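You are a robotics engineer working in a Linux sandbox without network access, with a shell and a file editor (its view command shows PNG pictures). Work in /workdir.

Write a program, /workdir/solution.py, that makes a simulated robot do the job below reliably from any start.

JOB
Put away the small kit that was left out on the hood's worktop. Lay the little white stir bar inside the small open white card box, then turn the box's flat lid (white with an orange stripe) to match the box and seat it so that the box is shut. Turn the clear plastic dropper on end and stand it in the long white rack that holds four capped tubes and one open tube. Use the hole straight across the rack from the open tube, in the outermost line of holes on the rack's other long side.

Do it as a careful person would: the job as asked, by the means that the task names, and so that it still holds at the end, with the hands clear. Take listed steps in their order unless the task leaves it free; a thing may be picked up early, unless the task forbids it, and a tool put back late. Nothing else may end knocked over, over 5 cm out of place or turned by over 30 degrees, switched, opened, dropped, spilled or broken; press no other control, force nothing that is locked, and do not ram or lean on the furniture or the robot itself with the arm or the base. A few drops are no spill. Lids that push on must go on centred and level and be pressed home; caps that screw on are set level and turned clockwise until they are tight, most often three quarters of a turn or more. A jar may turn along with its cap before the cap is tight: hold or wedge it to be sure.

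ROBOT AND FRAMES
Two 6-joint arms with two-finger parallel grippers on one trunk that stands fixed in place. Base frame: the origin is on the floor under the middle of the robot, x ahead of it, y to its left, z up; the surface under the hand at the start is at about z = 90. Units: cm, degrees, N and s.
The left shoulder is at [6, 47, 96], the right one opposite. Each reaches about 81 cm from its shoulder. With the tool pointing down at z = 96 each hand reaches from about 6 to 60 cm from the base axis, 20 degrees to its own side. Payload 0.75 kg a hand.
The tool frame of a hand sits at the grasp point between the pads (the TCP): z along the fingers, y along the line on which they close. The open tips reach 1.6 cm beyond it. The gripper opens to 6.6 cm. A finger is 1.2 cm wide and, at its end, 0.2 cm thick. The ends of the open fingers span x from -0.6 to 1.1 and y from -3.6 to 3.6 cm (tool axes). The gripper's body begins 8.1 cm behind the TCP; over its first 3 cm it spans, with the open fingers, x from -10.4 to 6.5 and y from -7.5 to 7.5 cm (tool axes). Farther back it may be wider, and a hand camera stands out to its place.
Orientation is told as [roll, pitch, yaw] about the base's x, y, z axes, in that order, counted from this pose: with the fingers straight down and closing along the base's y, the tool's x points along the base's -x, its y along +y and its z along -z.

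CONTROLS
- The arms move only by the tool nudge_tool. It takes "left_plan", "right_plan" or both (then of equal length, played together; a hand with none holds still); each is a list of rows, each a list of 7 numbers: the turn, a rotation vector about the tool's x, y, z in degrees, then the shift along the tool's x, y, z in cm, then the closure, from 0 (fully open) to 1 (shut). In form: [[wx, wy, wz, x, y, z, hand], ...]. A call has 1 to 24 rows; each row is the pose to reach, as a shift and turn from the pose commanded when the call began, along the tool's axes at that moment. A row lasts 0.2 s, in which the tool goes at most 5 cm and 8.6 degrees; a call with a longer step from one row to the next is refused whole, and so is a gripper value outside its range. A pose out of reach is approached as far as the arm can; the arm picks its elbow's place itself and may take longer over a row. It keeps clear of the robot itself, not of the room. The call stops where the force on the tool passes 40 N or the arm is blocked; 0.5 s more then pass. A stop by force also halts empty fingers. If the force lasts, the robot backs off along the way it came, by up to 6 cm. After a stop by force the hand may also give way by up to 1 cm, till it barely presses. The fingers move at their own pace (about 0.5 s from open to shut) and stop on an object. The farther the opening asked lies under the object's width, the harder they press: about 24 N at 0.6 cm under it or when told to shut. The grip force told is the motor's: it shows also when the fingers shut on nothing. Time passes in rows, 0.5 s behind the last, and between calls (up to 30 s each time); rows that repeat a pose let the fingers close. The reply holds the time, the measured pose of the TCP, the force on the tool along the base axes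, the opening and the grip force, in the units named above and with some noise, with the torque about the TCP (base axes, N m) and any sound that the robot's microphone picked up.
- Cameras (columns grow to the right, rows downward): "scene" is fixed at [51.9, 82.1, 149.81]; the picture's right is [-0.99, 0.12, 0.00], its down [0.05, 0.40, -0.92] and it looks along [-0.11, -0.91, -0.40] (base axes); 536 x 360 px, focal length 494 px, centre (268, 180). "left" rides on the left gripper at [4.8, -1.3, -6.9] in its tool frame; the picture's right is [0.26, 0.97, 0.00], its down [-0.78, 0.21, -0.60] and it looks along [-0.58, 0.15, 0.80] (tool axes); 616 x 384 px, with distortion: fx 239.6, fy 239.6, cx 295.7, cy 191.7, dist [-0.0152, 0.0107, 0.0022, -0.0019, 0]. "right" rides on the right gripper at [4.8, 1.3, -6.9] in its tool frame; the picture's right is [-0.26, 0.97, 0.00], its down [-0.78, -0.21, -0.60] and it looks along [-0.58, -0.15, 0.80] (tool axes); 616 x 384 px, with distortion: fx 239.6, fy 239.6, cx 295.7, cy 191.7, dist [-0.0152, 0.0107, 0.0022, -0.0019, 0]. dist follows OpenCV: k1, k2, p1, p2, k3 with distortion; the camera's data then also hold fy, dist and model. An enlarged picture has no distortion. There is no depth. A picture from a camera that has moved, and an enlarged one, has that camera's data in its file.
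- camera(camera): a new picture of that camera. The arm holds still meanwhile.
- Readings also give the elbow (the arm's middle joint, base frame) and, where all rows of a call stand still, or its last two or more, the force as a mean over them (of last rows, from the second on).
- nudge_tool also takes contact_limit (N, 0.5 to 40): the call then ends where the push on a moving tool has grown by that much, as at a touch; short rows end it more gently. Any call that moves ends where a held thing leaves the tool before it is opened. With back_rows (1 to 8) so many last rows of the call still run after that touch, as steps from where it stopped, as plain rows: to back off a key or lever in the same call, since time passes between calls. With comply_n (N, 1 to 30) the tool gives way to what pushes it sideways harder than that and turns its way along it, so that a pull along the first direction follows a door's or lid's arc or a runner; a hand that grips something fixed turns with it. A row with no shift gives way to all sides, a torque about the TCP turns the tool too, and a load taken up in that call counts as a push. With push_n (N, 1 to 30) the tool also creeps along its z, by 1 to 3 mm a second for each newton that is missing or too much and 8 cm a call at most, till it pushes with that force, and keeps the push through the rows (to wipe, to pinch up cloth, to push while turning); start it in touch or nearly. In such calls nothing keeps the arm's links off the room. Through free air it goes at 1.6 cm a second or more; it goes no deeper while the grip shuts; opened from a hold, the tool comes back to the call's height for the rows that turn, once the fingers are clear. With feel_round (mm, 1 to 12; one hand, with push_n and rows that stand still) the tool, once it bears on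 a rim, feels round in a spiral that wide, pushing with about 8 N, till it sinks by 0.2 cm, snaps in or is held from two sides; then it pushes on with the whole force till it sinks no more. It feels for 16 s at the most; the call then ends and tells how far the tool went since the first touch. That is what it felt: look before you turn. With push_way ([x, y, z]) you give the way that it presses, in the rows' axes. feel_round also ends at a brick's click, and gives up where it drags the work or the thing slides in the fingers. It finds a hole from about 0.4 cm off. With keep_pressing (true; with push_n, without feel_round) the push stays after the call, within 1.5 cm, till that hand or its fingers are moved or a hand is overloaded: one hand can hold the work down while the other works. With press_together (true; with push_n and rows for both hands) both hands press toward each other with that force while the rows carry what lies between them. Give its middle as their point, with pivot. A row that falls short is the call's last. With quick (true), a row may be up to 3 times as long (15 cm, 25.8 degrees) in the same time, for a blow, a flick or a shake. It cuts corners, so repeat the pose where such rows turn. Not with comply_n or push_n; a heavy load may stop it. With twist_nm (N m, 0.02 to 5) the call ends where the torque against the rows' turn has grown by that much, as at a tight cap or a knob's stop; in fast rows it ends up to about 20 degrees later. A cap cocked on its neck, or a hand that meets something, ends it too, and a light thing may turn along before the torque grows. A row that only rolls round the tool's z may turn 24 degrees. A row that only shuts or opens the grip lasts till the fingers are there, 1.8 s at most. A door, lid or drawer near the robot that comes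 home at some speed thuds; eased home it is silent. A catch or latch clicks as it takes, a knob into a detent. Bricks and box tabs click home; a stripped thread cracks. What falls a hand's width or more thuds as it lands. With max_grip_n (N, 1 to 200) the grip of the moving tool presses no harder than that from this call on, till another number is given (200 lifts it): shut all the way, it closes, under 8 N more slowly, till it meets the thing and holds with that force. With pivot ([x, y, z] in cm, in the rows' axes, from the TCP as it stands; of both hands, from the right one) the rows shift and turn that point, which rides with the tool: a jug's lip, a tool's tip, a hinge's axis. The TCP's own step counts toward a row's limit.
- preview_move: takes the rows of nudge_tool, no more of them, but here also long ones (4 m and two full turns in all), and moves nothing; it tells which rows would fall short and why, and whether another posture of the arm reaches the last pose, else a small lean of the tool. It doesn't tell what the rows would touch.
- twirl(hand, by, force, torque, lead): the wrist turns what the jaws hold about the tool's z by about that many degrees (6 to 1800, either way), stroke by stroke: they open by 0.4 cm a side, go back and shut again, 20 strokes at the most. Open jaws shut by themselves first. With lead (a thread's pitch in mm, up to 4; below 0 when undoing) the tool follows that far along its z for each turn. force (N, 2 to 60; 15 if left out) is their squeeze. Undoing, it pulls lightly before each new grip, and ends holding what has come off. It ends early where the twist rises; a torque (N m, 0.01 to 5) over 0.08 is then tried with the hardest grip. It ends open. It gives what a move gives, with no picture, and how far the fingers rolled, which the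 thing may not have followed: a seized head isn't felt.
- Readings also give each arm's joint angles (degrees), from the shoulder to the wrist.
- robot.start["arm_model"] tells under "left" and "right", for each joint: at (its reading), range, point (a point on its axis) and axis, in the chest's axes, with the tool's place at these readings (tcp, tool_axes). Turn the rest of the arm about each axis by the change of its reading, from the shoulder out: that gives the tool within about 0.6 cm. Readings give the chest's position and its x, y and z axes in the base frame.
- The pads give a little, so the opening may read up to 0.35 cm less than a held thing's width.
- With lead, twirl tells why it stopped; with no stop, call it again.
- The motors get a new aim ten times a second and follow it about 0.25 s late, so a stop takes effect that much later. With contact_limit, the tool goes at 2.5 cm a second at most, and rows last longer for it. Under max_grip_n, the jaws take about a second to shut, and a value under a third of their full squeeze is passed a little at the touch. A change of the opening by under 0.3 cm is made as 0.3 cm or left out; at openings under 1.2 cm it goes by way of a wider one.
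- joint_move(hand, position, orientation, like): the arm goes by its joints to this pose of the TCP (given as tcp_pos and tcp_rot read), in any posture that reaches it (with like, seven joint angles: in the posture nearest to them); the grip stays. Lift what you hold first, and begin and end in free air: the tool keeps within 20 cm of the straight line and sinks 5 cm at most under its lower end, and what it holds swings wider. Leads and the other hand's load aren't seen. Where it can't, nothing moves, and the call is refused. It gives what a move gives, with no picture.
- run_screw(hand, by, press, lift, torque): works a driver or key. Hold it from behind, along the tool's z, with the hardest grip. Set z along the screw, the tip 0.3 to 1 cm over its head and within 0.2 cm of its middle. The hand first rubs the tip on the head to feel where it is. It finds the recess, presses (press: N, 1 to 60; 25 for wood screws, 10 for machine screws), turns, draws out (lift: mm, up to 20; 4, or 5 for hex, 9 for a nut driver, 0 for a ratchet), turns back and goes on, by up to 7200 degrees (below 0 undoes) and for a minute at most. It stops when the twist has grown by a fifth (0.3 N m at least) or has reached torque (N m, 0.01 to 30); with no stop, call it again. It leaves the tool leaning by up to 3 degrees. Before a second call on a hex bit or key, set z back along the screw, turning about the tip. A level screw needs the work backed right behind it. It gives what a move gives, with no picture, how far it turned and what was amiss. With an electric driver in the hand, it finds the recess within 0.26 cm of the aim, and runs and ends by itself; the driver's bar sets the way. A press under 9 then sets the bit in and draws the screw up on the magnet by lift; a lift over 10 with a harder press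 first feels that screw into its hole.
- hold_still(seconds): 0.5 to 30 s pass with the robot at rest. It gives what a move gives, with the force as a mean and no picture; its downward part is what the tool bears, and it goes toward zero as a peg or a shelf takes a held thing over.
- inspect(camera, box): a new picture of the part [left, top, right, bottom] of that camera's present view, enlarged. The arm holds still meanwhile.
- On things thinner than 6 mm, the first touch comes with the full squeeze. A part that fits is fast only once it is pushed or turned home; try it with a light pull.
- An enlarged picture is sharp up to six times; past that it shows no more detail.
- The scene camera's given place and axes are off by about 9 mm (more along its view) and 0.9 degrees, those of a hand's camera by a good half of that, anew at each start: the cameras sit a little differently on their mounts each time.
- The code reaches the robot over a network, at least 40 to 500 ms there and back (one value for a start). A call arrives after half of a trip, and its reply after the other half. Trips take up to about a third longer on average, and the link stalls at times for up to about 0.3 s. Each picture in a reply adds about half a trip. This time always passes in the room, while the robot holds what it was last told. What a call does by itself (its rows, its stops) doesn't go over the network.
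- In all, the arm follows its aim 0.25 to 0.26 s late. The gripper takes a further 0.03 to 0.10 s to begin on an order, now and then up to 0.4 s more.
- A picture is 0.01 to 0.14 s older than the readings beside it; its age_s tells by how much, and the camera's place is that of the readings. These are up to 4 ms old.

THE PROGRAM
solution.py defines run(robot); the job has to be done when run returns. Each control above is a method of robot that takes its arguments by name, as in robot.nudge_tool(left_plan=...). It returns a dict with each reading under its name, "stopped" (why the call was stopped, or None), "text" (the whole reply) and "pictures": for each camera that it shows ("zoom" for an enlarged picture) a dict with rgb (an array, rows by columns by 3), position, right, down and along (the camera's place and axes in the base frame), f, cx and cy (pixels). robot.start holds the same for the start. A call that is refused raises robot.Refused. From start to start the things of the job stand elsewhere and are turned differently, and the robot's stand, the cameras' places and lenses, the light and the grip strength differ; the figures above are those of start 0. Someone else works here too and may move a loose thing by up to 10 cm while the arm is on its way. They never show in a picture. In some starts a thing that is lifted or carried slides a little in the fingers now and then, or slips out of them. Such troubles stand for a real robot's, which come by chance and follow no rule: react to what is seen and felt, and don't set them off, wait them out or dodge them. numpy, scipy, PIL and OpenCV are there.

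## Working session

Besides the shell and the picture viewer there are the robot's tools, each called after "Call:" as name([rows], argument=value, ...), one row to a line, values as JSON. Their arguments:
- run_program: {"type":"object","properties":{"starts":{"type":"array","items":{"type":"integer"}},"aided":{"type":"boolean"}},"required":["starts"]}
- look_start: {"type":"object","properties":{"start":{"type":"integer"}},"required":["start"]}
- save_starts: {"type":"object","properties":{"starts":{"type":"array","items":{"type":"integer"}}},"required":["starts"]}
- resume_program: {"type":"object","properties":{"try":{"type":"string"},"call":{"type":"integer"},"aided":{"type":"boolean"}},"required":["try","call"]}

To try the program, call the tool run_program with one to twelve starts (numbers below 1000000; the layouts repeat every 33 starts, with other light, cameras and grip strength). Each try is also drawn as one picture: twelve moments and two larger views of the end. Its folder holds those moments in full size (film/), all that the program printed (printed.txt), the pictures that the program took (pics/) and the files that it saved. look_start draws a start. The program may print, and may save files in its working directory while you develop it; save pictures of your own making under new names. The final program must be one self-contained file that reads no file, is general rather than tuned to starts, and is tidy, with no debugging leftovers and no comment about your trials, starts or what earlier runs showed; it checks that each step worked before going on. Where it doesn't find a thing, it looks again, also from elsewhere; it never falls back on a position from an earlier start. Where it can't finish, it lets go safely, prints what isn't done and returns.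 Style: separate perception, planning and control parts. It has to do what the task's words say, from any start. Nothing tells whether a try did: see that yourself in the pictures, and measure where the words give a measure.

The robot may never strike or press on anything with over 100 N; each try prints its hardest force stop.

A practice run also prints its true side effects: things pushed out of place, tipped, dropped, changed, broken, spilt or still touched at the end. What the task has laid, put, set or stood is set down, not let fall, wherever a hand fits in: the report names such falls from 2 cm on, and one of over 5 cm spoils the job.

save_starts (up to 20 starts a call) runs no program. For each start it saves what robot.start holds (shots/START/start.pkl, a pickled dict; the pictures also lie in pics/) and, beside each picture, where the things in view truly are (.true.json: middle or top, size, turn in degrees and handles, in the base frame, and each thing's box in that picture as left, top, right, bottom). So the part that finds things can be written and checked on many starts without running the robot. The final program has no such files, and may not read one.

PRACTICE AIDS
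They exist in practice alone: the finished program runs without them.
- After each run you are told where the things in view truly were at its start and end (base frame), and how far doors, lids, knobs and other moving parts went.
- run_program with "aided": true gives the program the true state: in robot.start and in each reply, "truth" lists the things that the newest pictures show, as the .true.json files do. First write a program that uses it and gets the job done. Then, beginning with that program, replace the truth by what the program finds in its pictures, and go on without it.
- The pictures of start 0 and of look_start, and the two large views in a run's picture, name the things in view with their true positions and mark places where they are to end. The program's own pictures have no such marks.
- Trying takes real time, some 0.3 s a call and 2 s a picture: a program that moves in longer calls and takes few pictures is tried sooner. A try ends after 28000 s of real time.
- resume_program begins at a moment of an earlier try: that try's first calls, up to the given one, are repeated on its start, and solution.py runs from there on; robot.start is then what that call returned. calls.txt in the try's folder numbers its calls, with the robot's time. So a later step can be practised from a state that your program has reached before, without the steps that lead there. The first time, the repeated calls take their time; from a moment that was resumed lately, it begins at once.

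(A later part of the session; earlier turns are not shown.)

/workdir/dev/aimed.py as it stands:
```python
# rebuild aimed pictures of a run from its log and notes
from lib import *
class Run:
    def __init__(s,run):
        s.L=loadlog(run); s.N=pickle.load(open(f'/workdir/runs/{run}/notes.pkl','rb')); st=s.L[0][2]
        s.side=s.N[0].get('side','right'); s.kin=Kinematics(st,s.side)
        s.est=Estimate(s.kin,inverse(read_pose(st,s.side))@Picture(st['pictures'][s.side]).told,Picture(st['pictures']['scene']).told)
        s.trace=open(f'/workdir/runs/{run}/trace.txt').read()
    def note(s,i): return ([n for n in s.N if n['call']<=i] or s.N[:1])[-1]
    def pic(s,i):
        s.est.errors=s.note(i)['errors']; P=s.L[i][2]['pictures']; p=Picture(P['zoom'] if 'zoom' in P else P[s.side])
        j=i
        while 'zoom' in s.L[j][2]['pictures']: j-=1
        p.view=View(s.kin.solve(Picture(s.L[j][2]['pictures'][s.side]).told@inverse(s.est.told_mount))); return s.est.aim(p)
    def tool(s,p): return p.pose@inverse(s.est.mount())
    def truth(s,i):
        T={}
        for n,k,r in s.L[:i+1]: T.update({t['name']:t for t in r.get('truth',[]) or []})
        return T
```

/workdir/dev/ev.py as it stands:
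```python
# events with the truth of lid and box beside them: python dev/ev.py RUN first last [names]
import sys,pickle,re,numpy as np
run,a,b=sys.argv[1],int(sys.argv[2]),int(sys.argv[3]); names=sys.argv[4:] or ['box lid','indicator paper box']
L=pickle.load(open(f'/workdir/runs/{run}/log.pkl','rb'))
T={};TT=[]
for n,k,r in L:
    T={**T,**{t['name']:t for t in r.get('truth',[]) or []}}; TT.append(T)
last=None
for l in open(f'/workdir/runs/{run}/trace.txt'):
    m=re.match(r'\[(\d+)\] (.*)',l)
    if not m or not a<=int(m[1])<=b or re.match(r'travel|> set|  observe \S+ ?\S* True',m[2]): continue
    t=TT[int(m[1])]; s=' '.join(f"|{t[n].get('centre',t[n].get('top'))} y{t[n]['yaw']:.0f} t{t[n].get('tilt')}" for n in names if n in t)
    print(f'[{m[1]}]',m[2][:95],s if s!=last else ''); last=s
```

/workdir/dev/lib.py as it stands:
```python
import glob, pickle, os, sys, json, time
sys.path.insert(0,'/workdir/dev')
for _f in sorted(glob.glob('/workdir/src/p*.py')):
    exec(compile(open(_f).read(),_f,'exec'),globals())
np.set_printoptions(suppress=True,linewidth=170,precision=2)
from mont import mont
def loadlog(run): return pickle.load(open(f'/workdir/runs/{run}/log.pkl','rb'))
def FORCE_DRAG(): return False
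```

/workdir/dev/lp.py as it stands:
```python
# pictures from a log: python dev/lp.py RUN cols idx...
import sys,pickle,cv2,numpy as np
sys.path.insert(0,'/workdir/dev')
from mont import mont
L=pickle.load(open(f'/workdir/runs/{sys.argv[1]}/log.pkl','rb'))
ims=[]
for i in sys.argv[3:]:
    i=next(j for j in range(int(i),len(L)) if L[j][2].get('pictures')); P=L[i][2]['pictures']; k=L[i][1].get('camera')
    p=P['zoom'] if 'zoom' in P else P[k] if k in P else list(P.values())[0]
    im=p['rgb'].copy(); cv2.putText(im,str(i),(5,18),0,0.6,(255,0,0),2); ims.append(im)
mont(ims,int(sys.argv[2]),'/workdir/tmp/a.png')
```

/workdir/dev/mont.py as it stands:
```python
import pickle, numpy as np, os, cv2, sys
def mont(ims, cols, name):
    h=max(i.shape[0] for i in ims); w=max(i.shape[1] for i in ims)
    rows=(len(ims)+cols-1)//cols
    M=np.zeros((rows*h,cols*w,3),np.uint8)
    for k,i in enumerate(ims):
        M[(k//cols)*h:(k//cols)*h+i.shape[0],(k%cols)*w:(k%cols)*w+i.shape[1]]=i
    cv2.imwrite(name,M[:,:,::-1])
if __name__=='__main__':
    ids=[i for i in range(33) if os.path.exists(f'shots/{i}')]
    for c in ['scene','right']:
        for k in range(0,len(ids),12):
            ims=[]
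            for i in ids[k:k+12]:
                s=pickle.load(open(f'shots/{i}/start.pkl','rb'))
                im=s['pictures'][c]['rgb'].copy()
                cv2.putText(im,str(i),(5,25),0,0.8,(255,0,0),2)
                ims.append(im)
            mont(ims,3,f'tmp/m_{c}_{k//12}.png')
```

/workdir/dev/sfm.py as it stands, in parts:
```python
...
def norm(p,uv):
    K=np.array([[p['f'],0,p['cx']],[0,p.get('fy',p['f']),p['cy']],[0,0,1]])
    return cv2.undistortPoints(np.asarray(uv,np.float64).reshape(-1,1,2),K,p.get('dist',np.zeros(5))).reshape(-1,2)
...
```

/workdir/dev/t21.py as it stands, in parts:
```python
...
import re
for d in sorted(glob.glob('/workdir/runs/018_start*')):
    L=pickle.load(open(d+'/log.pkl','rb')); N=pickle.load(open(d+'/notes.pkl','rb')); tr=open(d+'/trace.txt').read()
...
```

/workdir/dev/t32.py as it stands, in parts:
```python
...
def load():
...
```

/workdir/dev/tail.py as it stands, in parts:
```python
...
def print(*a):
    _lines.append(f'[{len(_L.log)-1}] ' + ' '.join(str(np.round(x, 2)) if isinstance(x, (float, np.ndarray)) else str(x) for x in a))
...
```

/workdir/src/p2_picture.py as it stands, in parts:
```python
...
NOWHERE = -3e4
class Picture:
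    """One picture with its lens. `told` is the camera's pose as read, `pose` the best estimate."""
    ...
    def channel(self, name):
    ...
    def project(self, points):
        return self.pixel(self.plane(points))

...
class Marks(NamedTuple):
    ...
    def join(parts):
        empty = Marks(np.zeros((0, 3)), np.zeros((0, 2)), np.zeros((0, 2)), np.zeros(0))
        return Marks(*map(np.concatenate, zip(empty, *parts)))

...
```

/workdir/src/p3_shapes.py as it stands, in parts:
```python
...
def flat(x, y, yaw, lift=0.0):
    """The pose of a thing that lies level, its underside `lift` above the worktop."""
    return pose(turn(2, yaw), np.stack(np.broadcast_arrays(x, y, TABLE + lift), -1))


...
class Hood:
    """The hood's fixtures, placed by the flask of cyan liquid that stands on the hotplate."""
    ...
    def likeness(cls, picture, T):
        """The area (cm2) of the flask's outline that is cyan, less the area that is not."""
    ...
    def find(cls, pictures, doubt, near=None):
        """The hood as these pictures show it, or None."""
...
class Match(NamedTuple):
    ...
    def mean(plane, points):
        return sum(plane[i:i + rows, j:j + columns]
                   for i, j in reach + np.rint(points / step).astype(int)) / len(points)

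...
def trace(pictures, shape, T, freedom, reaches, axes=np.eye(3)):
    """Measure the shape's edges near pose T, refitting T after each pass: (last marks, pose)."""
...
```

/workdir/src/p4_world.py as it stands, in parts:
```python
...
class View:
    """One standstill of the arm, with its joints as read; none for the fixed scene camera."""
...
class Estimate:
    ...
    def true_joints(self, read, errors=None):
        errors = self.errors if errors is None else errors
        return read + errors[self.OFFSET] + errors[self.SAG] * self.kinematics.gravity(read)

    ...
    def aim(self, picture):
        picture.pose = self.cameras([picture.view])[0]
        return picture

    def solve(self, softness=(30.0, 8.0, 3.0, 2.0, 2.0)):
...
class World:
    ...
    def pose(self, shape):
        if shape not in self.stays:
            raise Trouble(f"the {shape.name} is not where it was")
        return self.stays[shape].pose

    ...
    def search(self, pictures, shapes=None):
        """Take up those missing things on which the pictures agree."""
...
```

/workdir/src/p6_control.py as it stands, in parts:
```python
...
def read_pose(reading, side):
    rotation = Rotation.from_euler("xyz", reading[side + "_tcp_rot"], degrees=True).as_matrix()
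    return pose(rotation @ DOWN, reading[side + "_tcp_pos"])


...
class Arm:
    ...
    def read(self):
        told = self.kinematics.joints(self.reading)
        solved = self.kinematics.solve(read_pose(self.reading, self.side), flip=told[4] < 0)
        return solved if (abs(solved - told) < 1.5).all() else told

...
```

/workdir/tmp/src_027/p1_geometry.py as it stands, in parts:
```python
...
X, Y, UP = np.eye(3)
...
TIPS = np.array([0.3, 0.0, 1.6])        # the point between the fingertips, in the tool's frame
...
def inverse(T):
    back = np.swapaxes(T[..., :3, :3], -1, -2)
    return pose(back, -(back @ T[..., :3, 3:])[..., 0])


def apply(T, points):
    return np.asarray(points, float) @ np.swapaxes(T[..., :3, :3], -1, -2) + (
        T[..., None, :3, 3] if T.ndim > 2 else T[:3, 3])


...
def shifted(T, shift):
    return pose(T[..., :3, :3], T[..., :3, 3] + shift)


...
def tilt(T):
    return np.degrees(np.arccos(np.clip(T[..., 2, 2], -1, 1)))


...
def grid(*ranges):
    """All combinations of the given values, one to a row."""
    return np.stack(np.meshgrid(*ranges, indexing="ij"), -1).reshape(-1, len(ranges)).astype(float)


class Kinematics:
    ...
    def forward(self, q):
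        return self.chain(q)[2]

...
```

```bash
cd /workdir && cat > /tmp/t.py <<'E'
import sys,pickle,re,glob,numpy as np,cv2
from mont import mont
from lib import *
ims=[]
for run in ['028_start21','028_start27','028_start34','028_start37','028_start32','028_start19']:
    L=pickle.load(open(f'/workdir/runs/{run}/log.pkl','rb')); tr=open(f'/workdir/runs/{run}/trace.txt').read().split('\n')
    i=[int(re.match(r'\[(\d+)\]',l)[1]) for l in tr if '> let_go InRack' in l][-1]-2
    print(run,i,list(L[i][2].get('pictures',{})))
    P=L[i][2].get('pictures',{})
    if 'scene' in P:
        p=Picture(P['scene']); T={t['name']:t for t in L[i][2]['truth']}
        c=p.project(np.array(T['dropper']['centre'])).astype(int)
        im=P['scene']['rgb']; x0=max(c[0]-70,0);y0=max(c[1]-55,0)
        ims.append(cv2.resize(im[y0:y0+110,x0:x0+140],(560,440),interpolation=cv2.INTER_CUBIC))
if ims: mont(ims,3,'/workdir/tmp/a.png')
E
dev/x /tmp/t.py
```

```text
028_start21 231 []
028_start27 189 []
028_start34 184 []
028_start37 239 []
028_start32 154 []
028_start19 149 []
```

```bash
cd /workdir && cp -r src tmp/src_028 && cat > solution.py <<'E'
import numpy as np, pickle
def run(robot):
    r=robot.camera(camera='scene'); p=r['pictures']['scene']
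    T={t['name']:t for t in r['truth']}; print(list(T))
    c=np.array(T['dropper']['centre']) if 'dropper' in T else np.array(T['sample rack']['centre'])+[0,0,6]
    l=np.stack([p['right'],p['down'],p['along']])@(c-p['position']); u=l[:2]/l[2]*p['f']+[p['cx'],p['cy']]
    z=robot.inspect(camera='scene',box=[int(u[0]-67),int(u[1]-45),int(u[0]+67),int(u[1]+45)])
    side='left' if T['sample rack']['centre'][1]>25 else 'right'
    h=robot.camera(camera=side)
    pickle.dump([r,z,h],open('x.pkl','wb'))
E
```

```text
(no output)
```

Call:
resume_program(try="028_start34", call=173, aided=true)

```text
start 34: the program ran to its end; ended at 369 s after 3 calls; force stops 0; side effects: dropper is still touched; picture: runs/029_start34/film.png
truly, at the start (base frame, cm): stir bar middle [36.7, -6.6, 90.5], turned -83.0 degrees; indicator paper box middle [47.9, -13.3, 91.3], turned -154.0 degrees; dropper middle [45.1, 0.0, 90.7], turned 95.0 degrees; sample rack front hole top [60.2, -11.5, 90.5], turned -92.0 degrees; heat knob middle [32.9, -26.5, 96.6], turned to 0.0 degrees (shut 0.0, open 270.0); large flask middle [44.8, -31.0, 110.1], turned -104.0 degrees; stir knob middle [32.9, -36.0, 96.6], turned to 90.0 degrees (shut 0.0, open 270.0); hotplate stirrer middle [41.3, -31.2, 115.0], turned -90.0 degrees; small beaker middle [60.0, 46.0, 93.6], turned -125.0 degrees; box lid middle [38.0, 0.0, 90.1], turned -90.0 degrees; battery balance tare key middle [65.1, 54.1, 93.6], slid to -0.0 (shut 0.0, open 0.2); teaspoon middle [58.5, 65.5, 90.7], turned -84.0 degrees; rubber stopper middle [61.0, 22.0, 103.7], turned -60.0 degrees; mixer cup middle [72.0, 35.0, 100.0], slid to -0.0 (shut 0.0, open 0.4); small flask middle [61.0, 22.0, 96.8], turned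 -60.0 degrees; tube cap middle [65.7, -19.3, 99.9], turned -115.0 degrees
truly, at the end (base frame, cm): indicator paper box middle [48.1, -13.1, 91.3], turned -155.0 degrees; dropper middle [60.8, -11.1, 103.7], turned -152.0 degrees; sample rack front hole top [60.2, -11.5, 90.5], turned -92.0 degrees; tube cap middle [65.9, -13.6, 99.9], turned -120.0 degrees; tube cap middle [65.8, -15.5, 99.9], turned -105.0 degrees; tube cap middle [65.8, -17.4, 99.9], turned -70.0 degrees; sample tube middle [65.9, -13.6, 95.3], turned -120.0 degrees; tube cap middle [65.7, -19.3, 99.9], turned -115.0 degrees; blank tube middle [65.9, -11.7, 94.5], turned -90.0 degrees; sample tube middle [65.8, -15.5, 95.3], turned -105.0 degrees; sample tube middle [65.8, -17.4, 95.3], turned -70.0 degrees; sample rack middle [63.1, -10.7, 92.6], turned -92.0 degrees; sample tube middle [65.7, -19.3, 95.3], turned -115.0 degrees; box lid middle [48.1, -13.1, 92.9], turned -155.0 degrees; hotplate cord middle [77.1, -22.9, 91.7]; large flask middle [43.6, -32.5, 110.1], turned -87.0 degrees
truly, parts that move: heat knob turns from 0 (shut) to 270 (open) degrees: 0 at the start, 0 to 0 on the way, 0 at the end; stir knob turns from 0 (shut) to 270 (open) degrees: 90 at the start, 90 to 90 on the way, 90 at the end; battery balance tare key slides from 0 (shut) to 2 (open) mm: -0 at the start, -0 to -0 on the way, -0 at the end; mixer cup slides from 0 (shut) to 4 (open) mm: -0 at the start, -0 to -0 on the way, -0 at the end
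['stir bar', 'indicator paper box', 'dropper', 'sample rack front hole', 'tube cap', 'sample tube', 'blank tube', 'sample rack', 'box lid', 'hotplate cord']
```

```bash
cd /workdir && cat > /tmp/t.py <<'E'
import pickle,cv2
from mont import mont
r,z,h=pickle.load(open('/workdir/runs/029_start34/x.pkl','rb'))
mont([r['pictures']['scene']['rgb'],z['pictures']['zoom']['rgb'],list(h['pictures'].values())[0]['rgb']],2,'/workdir/tmp/a.png')
E
dev/x /tmp/t.py; python dev/ev.py 028_start34 100 172 'dropper' 'large flask'
```

```text
[101] held [0.04 0.01 0.18 0.23 0.55 0.15] [14.79 13.79  8.95 13.8  13.81] |[45.1, 0.0, 90.7] y95 t0 |[44.3, -31.6, 110.1] y-97 t0
[103]   observe box False missing [] 
[105] above [-0.03 -0.05 -0.57  0.04 -0.1  -0.  ] 
[109] touch -0.06 [-0.14 -0.13  0.06 -0.35  0.49 -0.1 ] 
[109] > press_home ndarray 
[110] pressed [-0.28 -0.27  0.23 -1.13  1.25  0.13] True 
[111] > let_go OnBox ndarray 
[113]   world.put lid [ 47.8 -13.6  92.7] -154.98 
[114] > pick dropper InRack 
[129] touch 0.1 [-0.03 -0.05 -0.1  -0.49 -0.13 -0.12] 
[130] width 0.65 |[45.3, 0.0, 90.7] y94 t1 |[44.3, -31.6, 110.1] y-97 t0
[132] held [ 0.   -0.01 -0.   -0.   -0.    0.89] [0.48 0.49] |[45.1, 0.0, 92.9] y93 t1 |[44.3, -31.6, 110.1] y-97 t0
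[136]   observe rack False missing [] |[54.9, -10.3, 107.0] y-155 t85 |[44.3, -31.6, 110.1] y-97 t0
[136] > study rack 
[139]   observe rack False missing [] |[54.8, -13.6, 104.1] y-107 t76 |[44.3, -31.6, 110.1] y-97 t0
[139]   world.lose rack 
[165]   world.put rack [ 62.77 -11.5   90.  ] -92.0 |[46.6, -20.8, 112.9] y-58 t22 |[43.6, -32.5, 110.1] y-87 t0
[171]   observe rack False missing [] |[60.8, -11.1, 104.0] y-151 t80 |[43.6, -32.5, 110.1] y-87 t0
```

View /workdir/tmp/a.png

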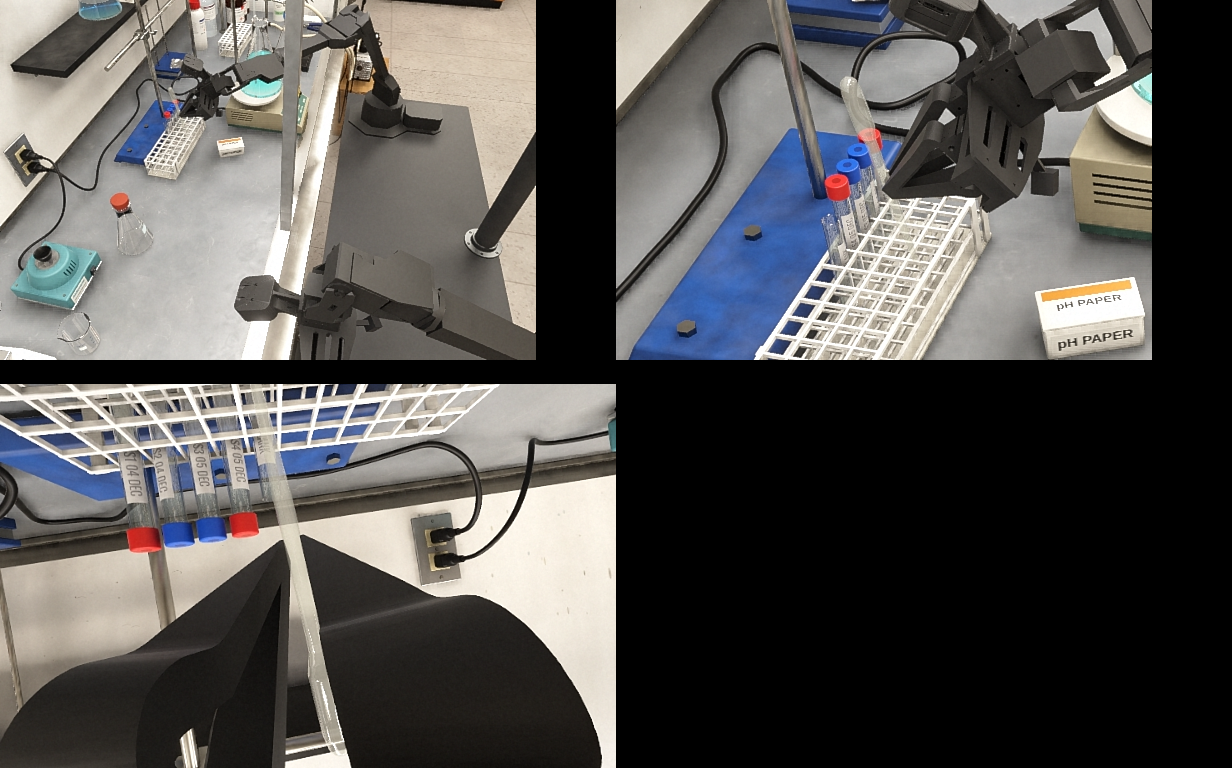

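```bash
cd /workdir && cat > /tmp/t.py <<'E'
from aimed import *
import glob
# flask movement over all recent runs
for d in sorted(glob.glob('/workdir/runs/02[4-8]_start*')+glob.glob('/workdir/runs/01[89]_start*')):
    try: L=pickle.load(open(d+'/log.pkl','rb'))
    except Exception: continue
    last=None;out=[];li=0
    for i,(n,k,r) in enumerate(L):
        for t in r.get('truth',[]) or []:
            if t['name']=='large flask':
                s=(t['centre'][0],t['centre'][1],t['yaw'])
                if last and s!=last: out.append((li,i,last,s))
                last=s;li=i
    if out: print(d.split('/')[-1],out)
R=Run('028_start34')
print(R.note(100)['hood'][:3,3], R.L[0][2]['truth'] and [t for t in R.L[0][2]['truth'] if t['name'] in('large flask','hotplate stirrer')])
E
dev/x /tmp/t.py; sed -n 1,400p runs/028_start34/trace.txt | awk -F'[][]' '$2>=132 && $2<=170'
```

```text
028_start34 [(70, 71, (44.8, -31.0, -104.0), (44.3, -31.5, -98.0)), (71, 72, (44.3, -31.5, -98.0), (44.3, -31.6, -98.0)), (76, 79, (44.3, -31.6, -98.0), (44.3, -31.6, -97.0)), (158, 159, (44.3, -31.6, -97.0), (43.6, -32.5, -87.0))]
[ 45.23 -34.4   90.  ] [{'name': 'large flask', 'centre': [44.8, -31.0, 110.1], 'size': [12.8, 12.5, 20.5], 'yaw': -104.0, 'tilt': 0, 'foot_top_z': [99.9, 120.3]}, {'name': 'hotplate stirrer', 'centre': [41.3, -31.2, 115.0], 'size': [15.3, 23.8, 50.0], 'yaw': -90.0, 'tilt': 0, 'foot_top_z': [90.0, 140.0]}]
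[132] held [ 0.   -0.01 -0.   -0.   -0.    0.89] [0.48 0.49]
[132] > set_down InRack
[132] travel low
[136]   observe rack False missing []
[136] > study rack
[136] travel low
[139]   observe rack False missing []
[139]   world.lose rack
[139] travel low
[142] travel 3
[146] travel low
[150] travel low
[154] travel low
[158] travel low
[161] travel low
[165]   world.put rack [ 62.77 -11.5   90.  ] -92.0
[165] travel low
[169]   observe rack True missing []
[169] travel low
```

```bash
cd /workdir && cat > /tmp/t.py <<'E'
from aimed import *
import glob
for d in sorted(glob.glob('/workdir/runs/02[78]_start*')+glob.glob('/workdir/runs/01[89]_start*')):
    try: L=pickle.load(open(d+'/log.pkl','rb')); N=pickle.load(open(d+'/notes.pkl','rb'))
    except Exception: continue
    f=[t for n,k,r in L[:40] for t in r.get('truth',[]) or [] if t['name']=='large flask']
    if not f: continue
    c=np.array(f[0]['centre'][:2])
    pics=[Picture(p) for p in L[0][2]['pictures'].values()]
    h=Hood.find(pics,3.0)
    print(d.split('/')[-1].ljust(12),c,'first',None if h is None else (h.pose[:2,3]-c).round(1),[round(Hood.likeness(p,h.pose)) for p in pics] if h else None,'later',(N[0]['hood'][:2,3]-c).round(1),(N[-1]['hood'][:2,3]-c).round(1))
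E
dev/x /tmp/t.py
```

```text
018_start0   [ 49.8 -36. ] first [-1.4  0.3] [48, 75, 0] later [ 0.5 -2.8] [ 0.5 -2.8]
018_start10  [ 44.8 -21. ] first [0.6 1.2] [108, 122, 0] later [-0.6  0.2] [-0.6  0.2]
018_start11  [ 44.8 -36. ] first [ 0.7 -0.6] [120, 52, 0] later [-1.1  0.4] [-1.1  0.4]
018_start16  [ 49.8 -36. ] first [ 1.4 -1.9] [15, 96, 0] later [-0.4 -0.4] [-0.4 -0.4]
018_start2   [ 44.8 -36. ] first [-0.8 -1.5] [123, 70, 0] later [ 0.7 -0.4] [ 0.7 -0.4]
018_start25  [ 44.8 -36. ] first [ 2.2 -1.9] [101, 103, 0] later [-0.   0.6] [-0.   0.6]
018_start3   [ 44.8 -36. ] first [0.5 0.7] [83, 120, 0] later [ 0.2 -0.8] [ 0.2 -0.8]
018_start5   [ 44.8 -21. ] first [ 0.3 -0.7] [102, 123, 0] later [0.3 0.1] [0.3 0.1]
018_start7   [ 49.8 -36. ] first [ 0.4 -0.8] [14, 105, 0] later [-0.4 -1.2] [-0.4 -1.2]
018_start9   [ 44.8 -21. ] first [ 2.3 -3.1] [71, 92, 0] later [0.8 0.6] [0.8 0.6]
019_start12  [ 49.8 -26. ] first [1.1 1.4] [118, 118, -1] later [-0.3  0.6] [-0.3  0.6]
019_start13  [ 44.8 -36. ] first [0.1 0.8] [77, 29, 0] later [-0.2  1.4] [-0.2  1.4]
019_start15  [ 49.8 -31. ] first [-0.9  0. ] [6, 76, 0] later [ 0.9 -0.8] [ 0.9 -0.8]
019_start17  [ 49.8 -41. ] first [-1.1  0.6] [104, 84, 0] later [-0.7  0.6] [-0.7  0.6]
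019_start18  [ 49.9 -26. ] first [-0.1  0.9] [131, 0, -1] later [-0.1  0.5] [-0.1  0.5]
019_start19  [ 49.8 -36. ] first [1.  0.5] [127, 125, 0] later [ 0.3 -0.3] [ 0.3 -0.3]
019_start20  [ 49.8 -36. ] first [ 0.4 -0.2] [39, 33, 0] later [-0.3 -0.5] [-0.3 -0.5]
019_start21  [ 54.8 -31. ] first [ 2.1 -2. ] [14, 81, 0] later [ 0.2 -0.1] [ 0.2 -0.1]
019_start22  [ 44.8 -21. ] first [ 1.  -0.4] [134, 88, 0] later [ 1.7 -0.7] [ 1.7 -0.7]
019_start23  [ 44.8 -31. ] first [ 1.2 -1.9] [113, 127, 0] later [ 0.2 -0.1] [ 0.2 -0.1]
019_start6   [ 49.8 -36. ] first [-0.3 -0.7] [105, 43, 0] later [ 0.9 -2.6] [ 0.9 -2.6]
019_start8   [ 44.8 -21. ] first [-0.9 -0.3] [112, 69, 0] later [ 0.3 -0.8] [ 0.3 -0.8]
027_start0   [ 49.8 -36. ] first [-1.4  0.3] [48, 75, 0] later [-0.2 -0.9] [-0.2 -0.9]
027_start19  [ 49.8 -36. ] first [1.  0.5] [127, 125, 0] later [ 0.3 -0.6] [ 0.3 -0.6]
027_start21  [ 54.8 -31. ] first [ 2.1 -2. ] [14, 81, 0] later [ 0.2 -0.1] [ 0.2 -0.1]
027_start22  [ 44.8 -21. ] first [ 1.  -0.4] [134, 88, 0] later [ 1.7 -0.7] [ 1.7 -0.7]
027_start24  [ 49.8 -36. ] first [0.1 0.4] [24, 40, 0] later [ 0.4 -0.3] [ 0.4 -0.3]
027_start26  [ 49.8 -36. ] first [0.4 1. ] [111, 58, 0] later [ 0.7 -0.5] [ 0.7 -0.5]
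027_start27  [ 49.8 -26. ] first [ 0.9 -0. ] [110, 129, 0] later [-0.5 -0.4] [-0.5 -0.4]
027_start29  [ 49.8 -26. ] first [ 1.9 -0.4] [115, 123, 0] later [-0.7  0.2] [-0.7  0.2]
027_start3   [ 44.8 -36. ] first [0.5 0.7] [83, 120, 0] later [ 0.1 -0.5] [ 0.1 -0.5]
027_start30  [ 49.8 -31. ] first [-0.6  0.2] [-56, 104, 0] later [ 0.9 -0.9] [ 0.9 -0.9]
027_start31  [ 44.8 -21. ] first [ 0.5 -1.5] [109, 53, 0] later [ 0.1 -0.4] [ 0.1 -0.4]
027_start32  [44.8 19. ] first [0.9 0.6] [109, 0, 12] later [0.9 0.9] [0.9 0.9]
028_start19  [ 49.8 -36. ] first [1.  0.5] [127, 125, 0] later [ 0.3 -0.7] [ 0.3 -0.7]
028_start21  [ 54.8 -31. ] first [ 2.1 -2. ] [14, 81, 0] later [ 0.2 -0.1] [ 0.2 -0.1]
028_start27  [ 49.8 -26. ] first [ 0.9 -0. ] [110, 129, 0] later [-0.5 -0.4] [-0.5 -0.4]
028_start32  [44.8 19. ] first [0.9 0.6] [109, 0, 12] later [0.9 0.9] [0.9 0.9]
028_start34  [ 44.8 -31. ] first [ 0.7 -1. ] [120, 58, 0] later [ 0.4 -3.4] [ 0.4 -3.4]
028_start37  [ 54.8 -31. ] first [-0.  -0.6] [6, 105, 0] later [-0.3 -0.6] [-0.3 -0.6]
028_start41  [ 44.8 -21. ] first [-1.  -1.1] [68, 88, 0] later [ 0.2 -0.4] [ 0.2 -0.4]
028_start43  [ 44.8 -21. ] first [0.4 0.3] [73, 126, 0] later [ 0.1 -0.9] [ 0.1 -0.9]
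028_start46  [ 44.8 -36. ] first [0.  0.2] [126, 47, 0] later [-0.3  1. ] [-0.3  1. ]
028_start57  [ 49.8 -36. ] first [-1.6 -1.2] [83, 51, 0] later [0.7 0.2] [0.7 0.2]
028_start58  [ 44.8 -36. ] first [ 0.7 -1.2] [111, 82, 0] later [-0.3  1. ] [-0.3  1. ]
028_start6   [ 49.8 -36. ] first [-0.3 -0.7] [105, 43, 0] later [-0.3 -0.7] [-0.3 -0.7]
```

```bash
cd /workdir && cat > /tmp/t.py <<'E'
from aimed import *
from mont import mont
import cv2
R=Run('028_start34')
ims=[]
idx=[i for i,(n,k,r) in enumerate(R.L[:30]) if n=='camera']
print(idx,R.N[0]['call'])
Tt=flat(44.8,-31,0); Te=R.N[0]['hood']
for i in idx[:6]:
    p=R.pic(i); im=p.rgb.astype(np.uint8).copy()
    for T,c in ((Tt,(0,255,0)),(Te,(255,0,0))):
        for u in p.project(apply(T,Hood.LIQUID)):
            if u[0]>-1e4: cv2.circle(im,tuple(np.rint(u).astype(int)),1,c,-1)
    print(i,Hood.likeness(p,Tt),Hood.likeness(p,Te))
    ims.append(im)
mont(ims,2,'/workdir/tmp/a.png')
E
dev/x /tmp/t.py
```

```text
[5, 7, 10, 13, 17, 19, 23, 26, 29] 20
5 85.82147682720483 88.50047466447523
7 0.0 0.0
10 5.471410733438448 7.054083348930147
13 96.18558321437659 119.34303818722783
17 -0.027054873920821246 0.0
19 -0.3860784982266788 -0.004599438943184023
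```

View /workdir/tmp/a.png

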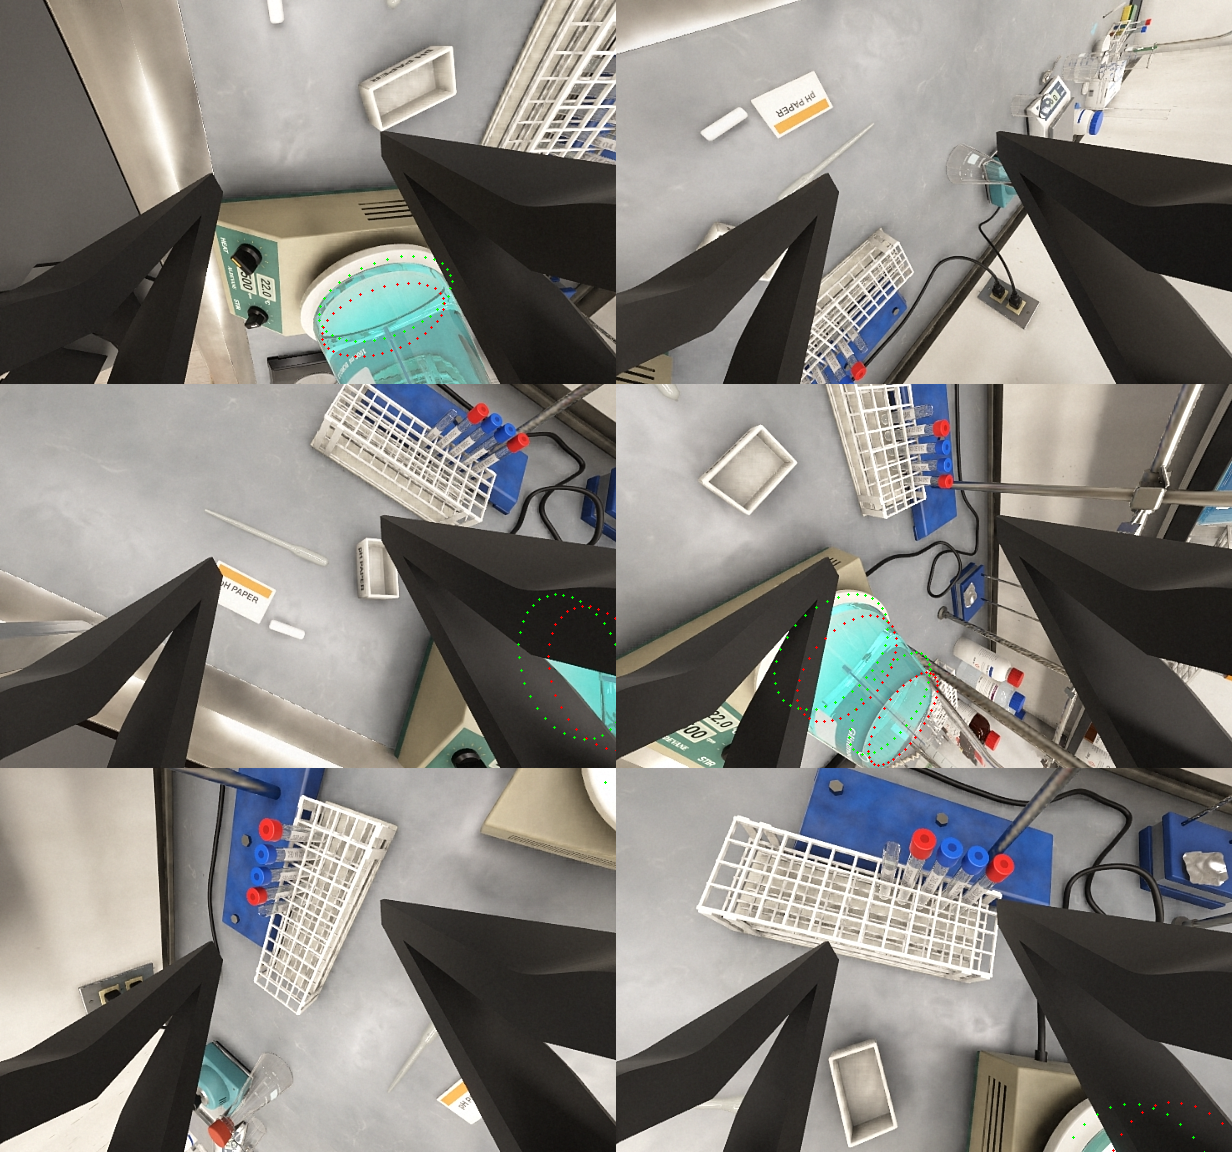

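```bash
cd /workdir && cat > /tmp/t.py <<'E'
from aimed import *
import glob,cv2
def like(picture,T,LIQ,scale):
    pixels = picture.project(apply(T, LIQ)); pixels = pixels[pixels[:, 0] > NOWHERE]
    if len(pixels) < 3: return 0.0
    inside = np.zeros_like(picture.free, np.uint8)
    cv2.fillConvexPoly(inside, cv2.convexHull(np.rint(16 * pixels).astype(np.int32)), 1, shift=4)
    inside = (inside > 0) & (picture.free > 0)
    return np.clip((picture.channel("cyan")[inside] - 15) / 12, -0.7, 1).sum()/scale**2
def fit(pics,T0,LIQ=Hood.LIQUID):
    sc=[p.focal[0]/np.linalg.norm(p.eye-T0[:3,3]-14*UP) for p in pics]
    T=T0
    for step in (3,1.5,1.5,0.7,0.7,0.3,0.3):
        T=max(shifted(T, step * grid([0, -1, 1], [0, -1, 1], [0])), key=lambda T:sum(like(p,T,LIQ,s) for p,s in zip(pics,sc)))
    return T,sum(like(p,T,LIQ,s) for p,s in zip(pics,sc))
E=[]
for d in sorted(glob.glob('/workdir/runs/02[78]_start*')+glob.glob('/workdir/runs/018_start*')):
    try: R=Run(d.split('/')[-1])
    except Exception: continue
    f=[t for n,k,r in R.L[:40] for t in r.get('truth',[]) or [] if t['name']=='large flask']
    if not f: continue
    c=np.array(f[0]['centre'][:2])
    pics=[Picture(p) for p in R.L[0][2]['pictures'].values()]
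    h=Hood.find(pics,3.0)
    if h is None: continue
    T1,s1=fit(pics,h.pose)
    end=int(re.search(r'\[(\d+)\] > pick',R.trace)[1]) if '> pick' in R.trace else 45
    idx=[i for i,(n,k,r) in enumerate(R.L[:end]) if n=='camera' and k['camera']==R.side]
    first=[R.pic(i) for i in idx if i<R.N[0]['call']-1][:5]
    T2,s2=fit(first,h.pose)
    allp=[R.pic(i) for i in idx]; R.est.errors=R.note(end)['errors']; allp=[R.est.aim(p) for p in allp]
    p0=Picture(R.L[0][2]['pictures'][R.side]); p0.view=View(R.kin.solve(p0.told@inverse(R.est.told_mount))); R.est.aim(p0)
    T3,s3=fit(allp+[p0],h.pose)
    e=[T[:2,3]-c for T in (h.pose,T1,T2,T3)];E.append(e)
    print(d.split('/')[-1].ljust(12),*[x.round(1) for x in e],round(s1),round(s2),round(s3))
E=np.array(E);print(E.mean(0),E.std(0),abs(E).max(0))
E
sed -i 's/^import glob,cv2/import glob,cv2,re/' /tmp/t.py; dev/x /tmp/t.py
```

```text
018_start0   [-1.4  0.3] [-1.4  0.6] [-0.2 -0.8] [-0.2 -0.8] 137 146 317
018_start10  [0.6 1.2] [0.6 1.2] [-0.6  0.2] [-0.6  0.2] 248 190 362
018_start11  [ 0.7 -0.6] [ 0.7 -0.6] [-1.1  0.5] [-1.1  0.5] 204 180 257
018_start16  [ 1.4 -1.9] [ 0.  -1.2] [-0.1  0. ] [-0.1  0. ] 149 199 488
018_start2   [-0.8 -1.5] [-0.8 -0.4] [ 0.3 -0.3] [ 0.2 -0.4] 217 335 500
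018_start25  [ 2.2 -1.9] [ 2.2 -1.2] [-0.1  0.7] [-0.1  0.8] 228 373 605
018_start3   [0.5 0.7] [0.5 0.7] [ 0.2 -0.5] [ 0.2 -0.5] 222 264 472
018_start5   [ 0.3 -0.7] [ 0.  -0.7] [0.3 0.1] [0.6 0.1] 247 187 412
018_start7   [ 0.4 -0.8] [ 0.1 -0.5] [-0.4 -0.8] [-0.4 -0.8] 135 205 466
018_start9   [ 2.3 -3.1] [ 1.6 -2.7] [0.8 0.3] [0.8 0.2] 194 412 624
027_start0   [-1.4  0.3] [-1.4  0.6] [ 0.1 -0.8] [-0.2 -0.8] 137 150 323
027_start19  [1.  0.5] [0.7 0.5] [ 0.3 -0.6] [ 0.3 -0.6] 271 247 467
027_start21  [ 2.1 -2. ] [ 2.1 -2. ] [-0.1  0.2] [0.2 0.2] 129 248 482
027_start22  [ 1.  -0.4] [ 0.7 -0.7] [ 1.7 -0.7] [ 1.7 -0.8] 262 171 319
027_start24  [0.1 0.4] [-0.6  0. ] [0.1 0. ] [0.1 0. ] 87 185 414
027_start26  [0.4 1. ] [0.4 1. ] [ 0.7 -0.1] [ 0.7 -0.1] 196 165 323
027_start27  [ 0.9 -0. ] [ 0.6 -0. ] [-0.6 -0.3] [-0.6 -0.4] 282 244 472
027_start29  [ 1.9 -0.4] [ 1.6 -0.4] [-0.7  0.4] [-0.7  0.7] 307 306 497
027_start3   [0.5 0.7] [0.5 0.7] [-0.2 -0.4] [ 0.1 -0.4] 222 267 516
027_start30  [-0.6  0.2] [-0.6  0.2] [ 0.9 -0.9] [ 1.2 -0.9] 48 141 251
027_start31  [ 0.5 -1.5] [ 0.5 -1.2] [-0.2 -0.4] [-0.2 -0.5] 183 224 355
027_start32  [0.9 0.6] [-1.  -1.3] [0.9 0.6] [0.9 0.6] 148 237 396
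028_start19  [1.  0.5] [0.7 0.5] [ 0.2 -0.6] [ 0.3 -0.3] 271 252 475
028_start21  [ 2.1 -2. ] [ 2.1 -2. ] [-0.1  0.2] [-0.1  0.2] 129 249 566
028_start27  [ 0.9 -0. ] [ 0.6 -0. ] [-0.6 -0.3] [-0.6 -0.4] 282 242 475
028_start32  [0.9 0.6] [-1.  -1.3] [0.9 0.9] [0.9 0.9] 148 247 406
028_start34  [ 0.7 -1. ] [0.  0.8] [-0.4 -0.7] [-0.4 -0.7] 207 317 421
028_start37  [-0.  -0.6] [-0.6 -0.3] [-0.3 -0.3] [-0.3 -0.3] 152 411 558
028_start41  [-1.  -1.1] [-1.  -1.1] [ 0.2 -0.5] [ 0.2 -0.5] 183 222 409
028_start43  [0.4 0.3] [0.4 0.3] [-0.4 -0. ] [-0.4 -0. ] 218 343 483
028_start46  [0.  0.2] [0.  0.2] [0.  1.3] [-0.3  1. ] 184 205 371
028_start57  [-1.6 -1.2] [-1.6 -0.8] [-0.1  0. ] [0.2 0. ] 160 202 407
028_start58  [ 0.7 -1.2] [ 0.7 -1.2] [-0.1  0.8] [-0.1  0.8] 217 287 488
028_start6   [-0.3 -0.7] [0.1 0.7] [ 0.8 -2.5] [0.4 0.1] 170 187 292
[[ 0.52 -0.44]
 [ 0.22 -0.34]
 [ 0.07 -0.16]
 [ 0.08 -0.08]] [[1.   1.03]
 [0.98 0.94]
 [0.56 0.68]
 [0.57 0.54]] [[2.28 3.09]
 [2.2  2.69]
 [1.66 2.52]
 [1.66 1.  ]]
```

```bash
cd /workdir && python dev/lp.py 028_start34 2 134 137 140 162 && cat > /tmp/t.py <<'E'
import glob,re
for d in sorted(glob.glob('/workdir/runs/02[78]_start*')):
    tr=open(d+'/trace.txt').read()
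    i=tr.find('> set_down InRack')
    print(d.split('/')[-1],re.findall(r'observe rack (\w+)|(study rack|lose rack)',tr[i:]) if i>0 else None)
E
dev/x /tmp/t.py | sed "s/[(),']//g"
```

```text
027_start0 [True  False ]
027_start19 [True  False ]
027_start21 [True  False ]
027_start22 [True  False ]
027_start24 [True  False ]
027_start26 [True  False ]
027_start27 [True  True  True  True ]
027_start29 [True  False ]
027_start3 [True  False ]
027_start30 [False   study rack False  False ]
027_start31 [False   study rack True  False ]
027_start32 [False   study rack True  False ]
028_start19 [True  False ]
028_start21 [True  False ]
028_start27 [True  False ]
028_start32 [False   study rack True  False ]
028_start34 [False   study rack False   lose rack True  False ]
028_start37 [True  False ]
028_start41 [True  False ]
028_start43 [True  True ]
028_start46 [True  False ]
028_start57 [True  False ]
028_start58 [True  False ]
028_start6 None
```

View /workdir/tmp/a.png

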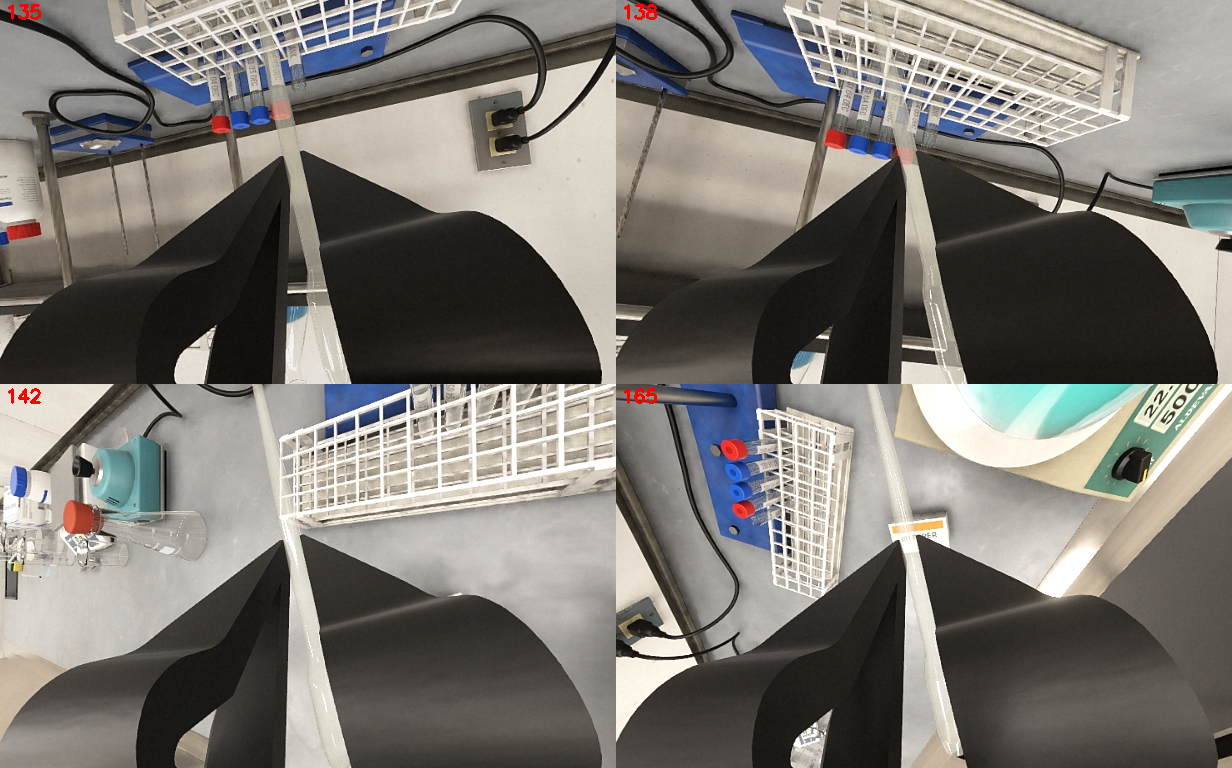

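```bash
cd /workdir && cat > /tmp/t.py <<'E'
from aimed import *
import glob,re
for run in ['028_start21','028_start37','028_start34','028_start27','028_start19','028_start32','028_start41','028_start58','027_start21','027_start26']:
    R=Run(run)
    i0=[int(x) for x in re.findall(r'\[(\d+)\] > pick dropper',R.trace)][-1]
    i1=[int(x) for x in re.findall(r'\[(\d+)\] > let_go InRack',R.trace)][-1]
    n=[n for n in R.N if n['load'] and n['load'][0]=='dropper'][-1]; held=n['load'][1]
    out=[];lastd=None
    for i in range(i0,i1+1):
        name,k,r=R.L[i]
        if name!='nudge_tool' or r[R.side+'_width']>0.8: continue
        t=[t for t in r.get('truth',[]) if t['name']=='dropper']
        if not t: continue
        R.est.errors=n['errors']
        T=R.kin.forward(R.est.true_joints(R.kin.solve(read_pose(r,R.side))))@held
        c=apply(T,[0,0,0.7]); d=(np.array(t[0]['centre'])-c)
        out.append(f"{i}:{t[0]['tilt']}-{tilt(T):.0f}={t[0]['tilt']-tilt(T):.1f}({d@T[:3,0]:.1f})")
    print(run,'seat',apply(inverse(held),TIPS).round(1),'lean',np.degrees(np.arcsin(held[2,0])).round(0),' '.join(out[:9]+out[9::4]))
E
dev/x /tmp/t.py
```

```text
028_start21 seat [ 1.4 -0.   0.2] lean 24.0 206:18-0=17.9(0.1) 207:18-0=17.9(0.1) 209:29-40=-11.2(0.1) 210:81-84=-3.1(0.7) 211:81-84=-3.1(0.6) 214:82-85=-2.5(0.6) 215:82-85=-2.5(0.6) 217:82-84=-2.4(0.6) 218:82-84=-2.5(0.6) 219:82-84=-2.3(0.7) 223:82-85=-2.6(0.6) 227:82-84=-2.4(0.6) 231:82-85=-2.7(0.7)
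028_start37 seat [1.2 0.  0.2] lean 24.0 211:147-1=146.1(-0.2) 212:148-1=147.4(-0.2) 214:113-46=67.3(-0.2) 215:91-84=6.9(-0.1) 218:91-84=6.8(-0.0) 220:91-84=6.7(0.1) 221:91-84=6.9(0.0) 222:91-84=6.8(0.0) 223:91-84=6.8(-0.0) 224:91-84=6.7(0.0) 228:91-85=6.5(0.1) 232:91-84=6.8(-0.0) 236:91-84=6.7(-0.0) 240:90-85=5.0(0.1)
028_start34 seat [1.3 0.  0.2] lean 30.0 130:1-0=0.9(0.4) 131:1-1=0.4(0.4) 133:68-69=-0.9(-0.0) 134:85-85=-0.4(-0.1) 137:76-76=0.1(-0.3) 140:50-49=0.6(-0.2) 141:27-25=1.6(0.3) 143:66-65=0.7(-0.4) 144:64-66=-1.6(0.5) 145:53-55=-1.7(0.7) 151:24-26=-1.8(0.1) 156:31-33=-2.5(-0.7) 162:12-14=-2.0(-0.3) 167:80-85=-4.6(-0.1) 174:80-85=-4.9(-0.2) 178:80-85=-5.0(-0.1) 182:80-85=-5.1(-0.1) 186:80-86=-5.7(-0.2)
028_start27 seat [ 1.4 -0.   0.3] lean 25.0 165:5-1=3.8(0.4) 166:5-2=3.2(0.4) 168:54-51=3.3(-0.3) 169:77-77=-0.1(-0.2) 170:85-85=0.4(-0.1) 173:85-85=-0.2(-0.1) 175:85-85=0.1(-0.1) 176:85-85=0.3(-0.2) 177:85-85=-0.1(-0.2) 178:85-85=0.1(-0.2) 182:85-85=-0.0(-0.1) 186:85-85=0.3(-0.1) 190:85-85=-0.0(-0.1)
028_start19 seat [1.4 0.  0.3] lean 30.0 126:0-0=-0.0(0.2) 127:1-1=0.3(0.3) 129:61-61=-0.2(0.4) 130:85-85=0.2(-0.0) 133:84-84=-0.5(-0.0) 135:85-85=-0.1(-0.0) 136:85-85=-0.1(0.0) 137:85-85=-0.0(-0.0) 138:85-85=-0.3(-0.1) 139:85-85=-0.3(-0.0) 143:85-85=-0.3(-0.0) 147:85-85=-0.1(-0.0) 151:85-86=-0.6(-0.0)
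028_start32 seat [1.3 0.  0.3] lean 30.0 129:1-0=0.8(1.0) 130:1-1=0.2(1.1) 132:64-65=-1.3(0.6) 133:83-84=-1.0(0.2) 136:56-57=-0.9(-0.2) 137:30-31=-0.8(-1.2) 138:20-21=-0.7(-1.0) 141:50-51=-0.7(-0.7) 142:75-76=-0.9(0.2) 143:83-84=-1.4(0.2) 148:83-84=-1.4(0.2) 152:83-84=-1.4(0.2) 156:83-85=-1.8(0.2)
028_start41 seat [1.3 0.  0.2] lean 24.0 190:17-1=15.9(-0.4) 191:17-1=15.9(-0.5) 193:57-61=-4.2(-0.1) 194:84-84=-0.2(-0.0) 197:85-85=0.2(-0.0) 199:84-84=-0.5(-0.1) 200:84-84=-0.1(-0.1) 201:84-84=-0.5(-0.1) 202:85-85=0.2(-0.0) 203:84-85=-0.6(-0.0) 207:84-85=-0.8(-0.1) 211:84-85=-0.6(-0.1)
028_start58 seat [ 1.2 -0.   0.2] lean 24.0 152:0-0=-0.1(-0.1) 153:0-0=-0.2(-0.1) 155:77-77=0.1(0.6) 156:85-85=0.3(0.7) 159:85-85=-0.2(0.8) 162:85-85=-0.4(0.9) 163:85-85=-0.2(0.9) 164:85-85=-0.2(0.9) 165:85-85=-0.3(0.9) 166:85-85=0.0(0.8) 170:85-85=-0.1(0.9) 174:85-86=-0.5(0.8) 178:85-86=-0.8(0.8)
027_start21 seat [ 1.3 -0.   0.2] lean 24.0 249:18-0=17.9(-0.5) 250:18-0=17.8(-0.7) 252:49-51=-2.4(-0.2) 253:84-85=-0.5(0.2) 256:83-84=-1.2(0.2) 257:83-84=-1.3(0.1) 259:83-84=-1.3(0.1) 260:83-84=-1.0(0.1) 261:83-84=-1.4(0.2) 262:84-84=-0.4(0.1) 266:84-85=-0.6(0.1) 270:83-84=-1.1(0.1) 274:84-85=-0.7(0.1)
027_start26 seat [ 1.4 -0.   0.4] lean 30.0 168:1-3=-2.0(0.8) 169:1-3=-1.6(0.8) 171:64-64=-0.1(0.9) 172:86-85=0.8(0.8) 175:86-86=-0.0(0.8) 177:86-86=0.0(0.8) 178:86-86=0.1(0.8) 179:86-86=-0.1(0.8) 180:87-86=0.8(0.8) 181:86-86=-0.1(0.8) 185:87-86=0.7(0.8) 189:87-87=0.4(0.8)
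```

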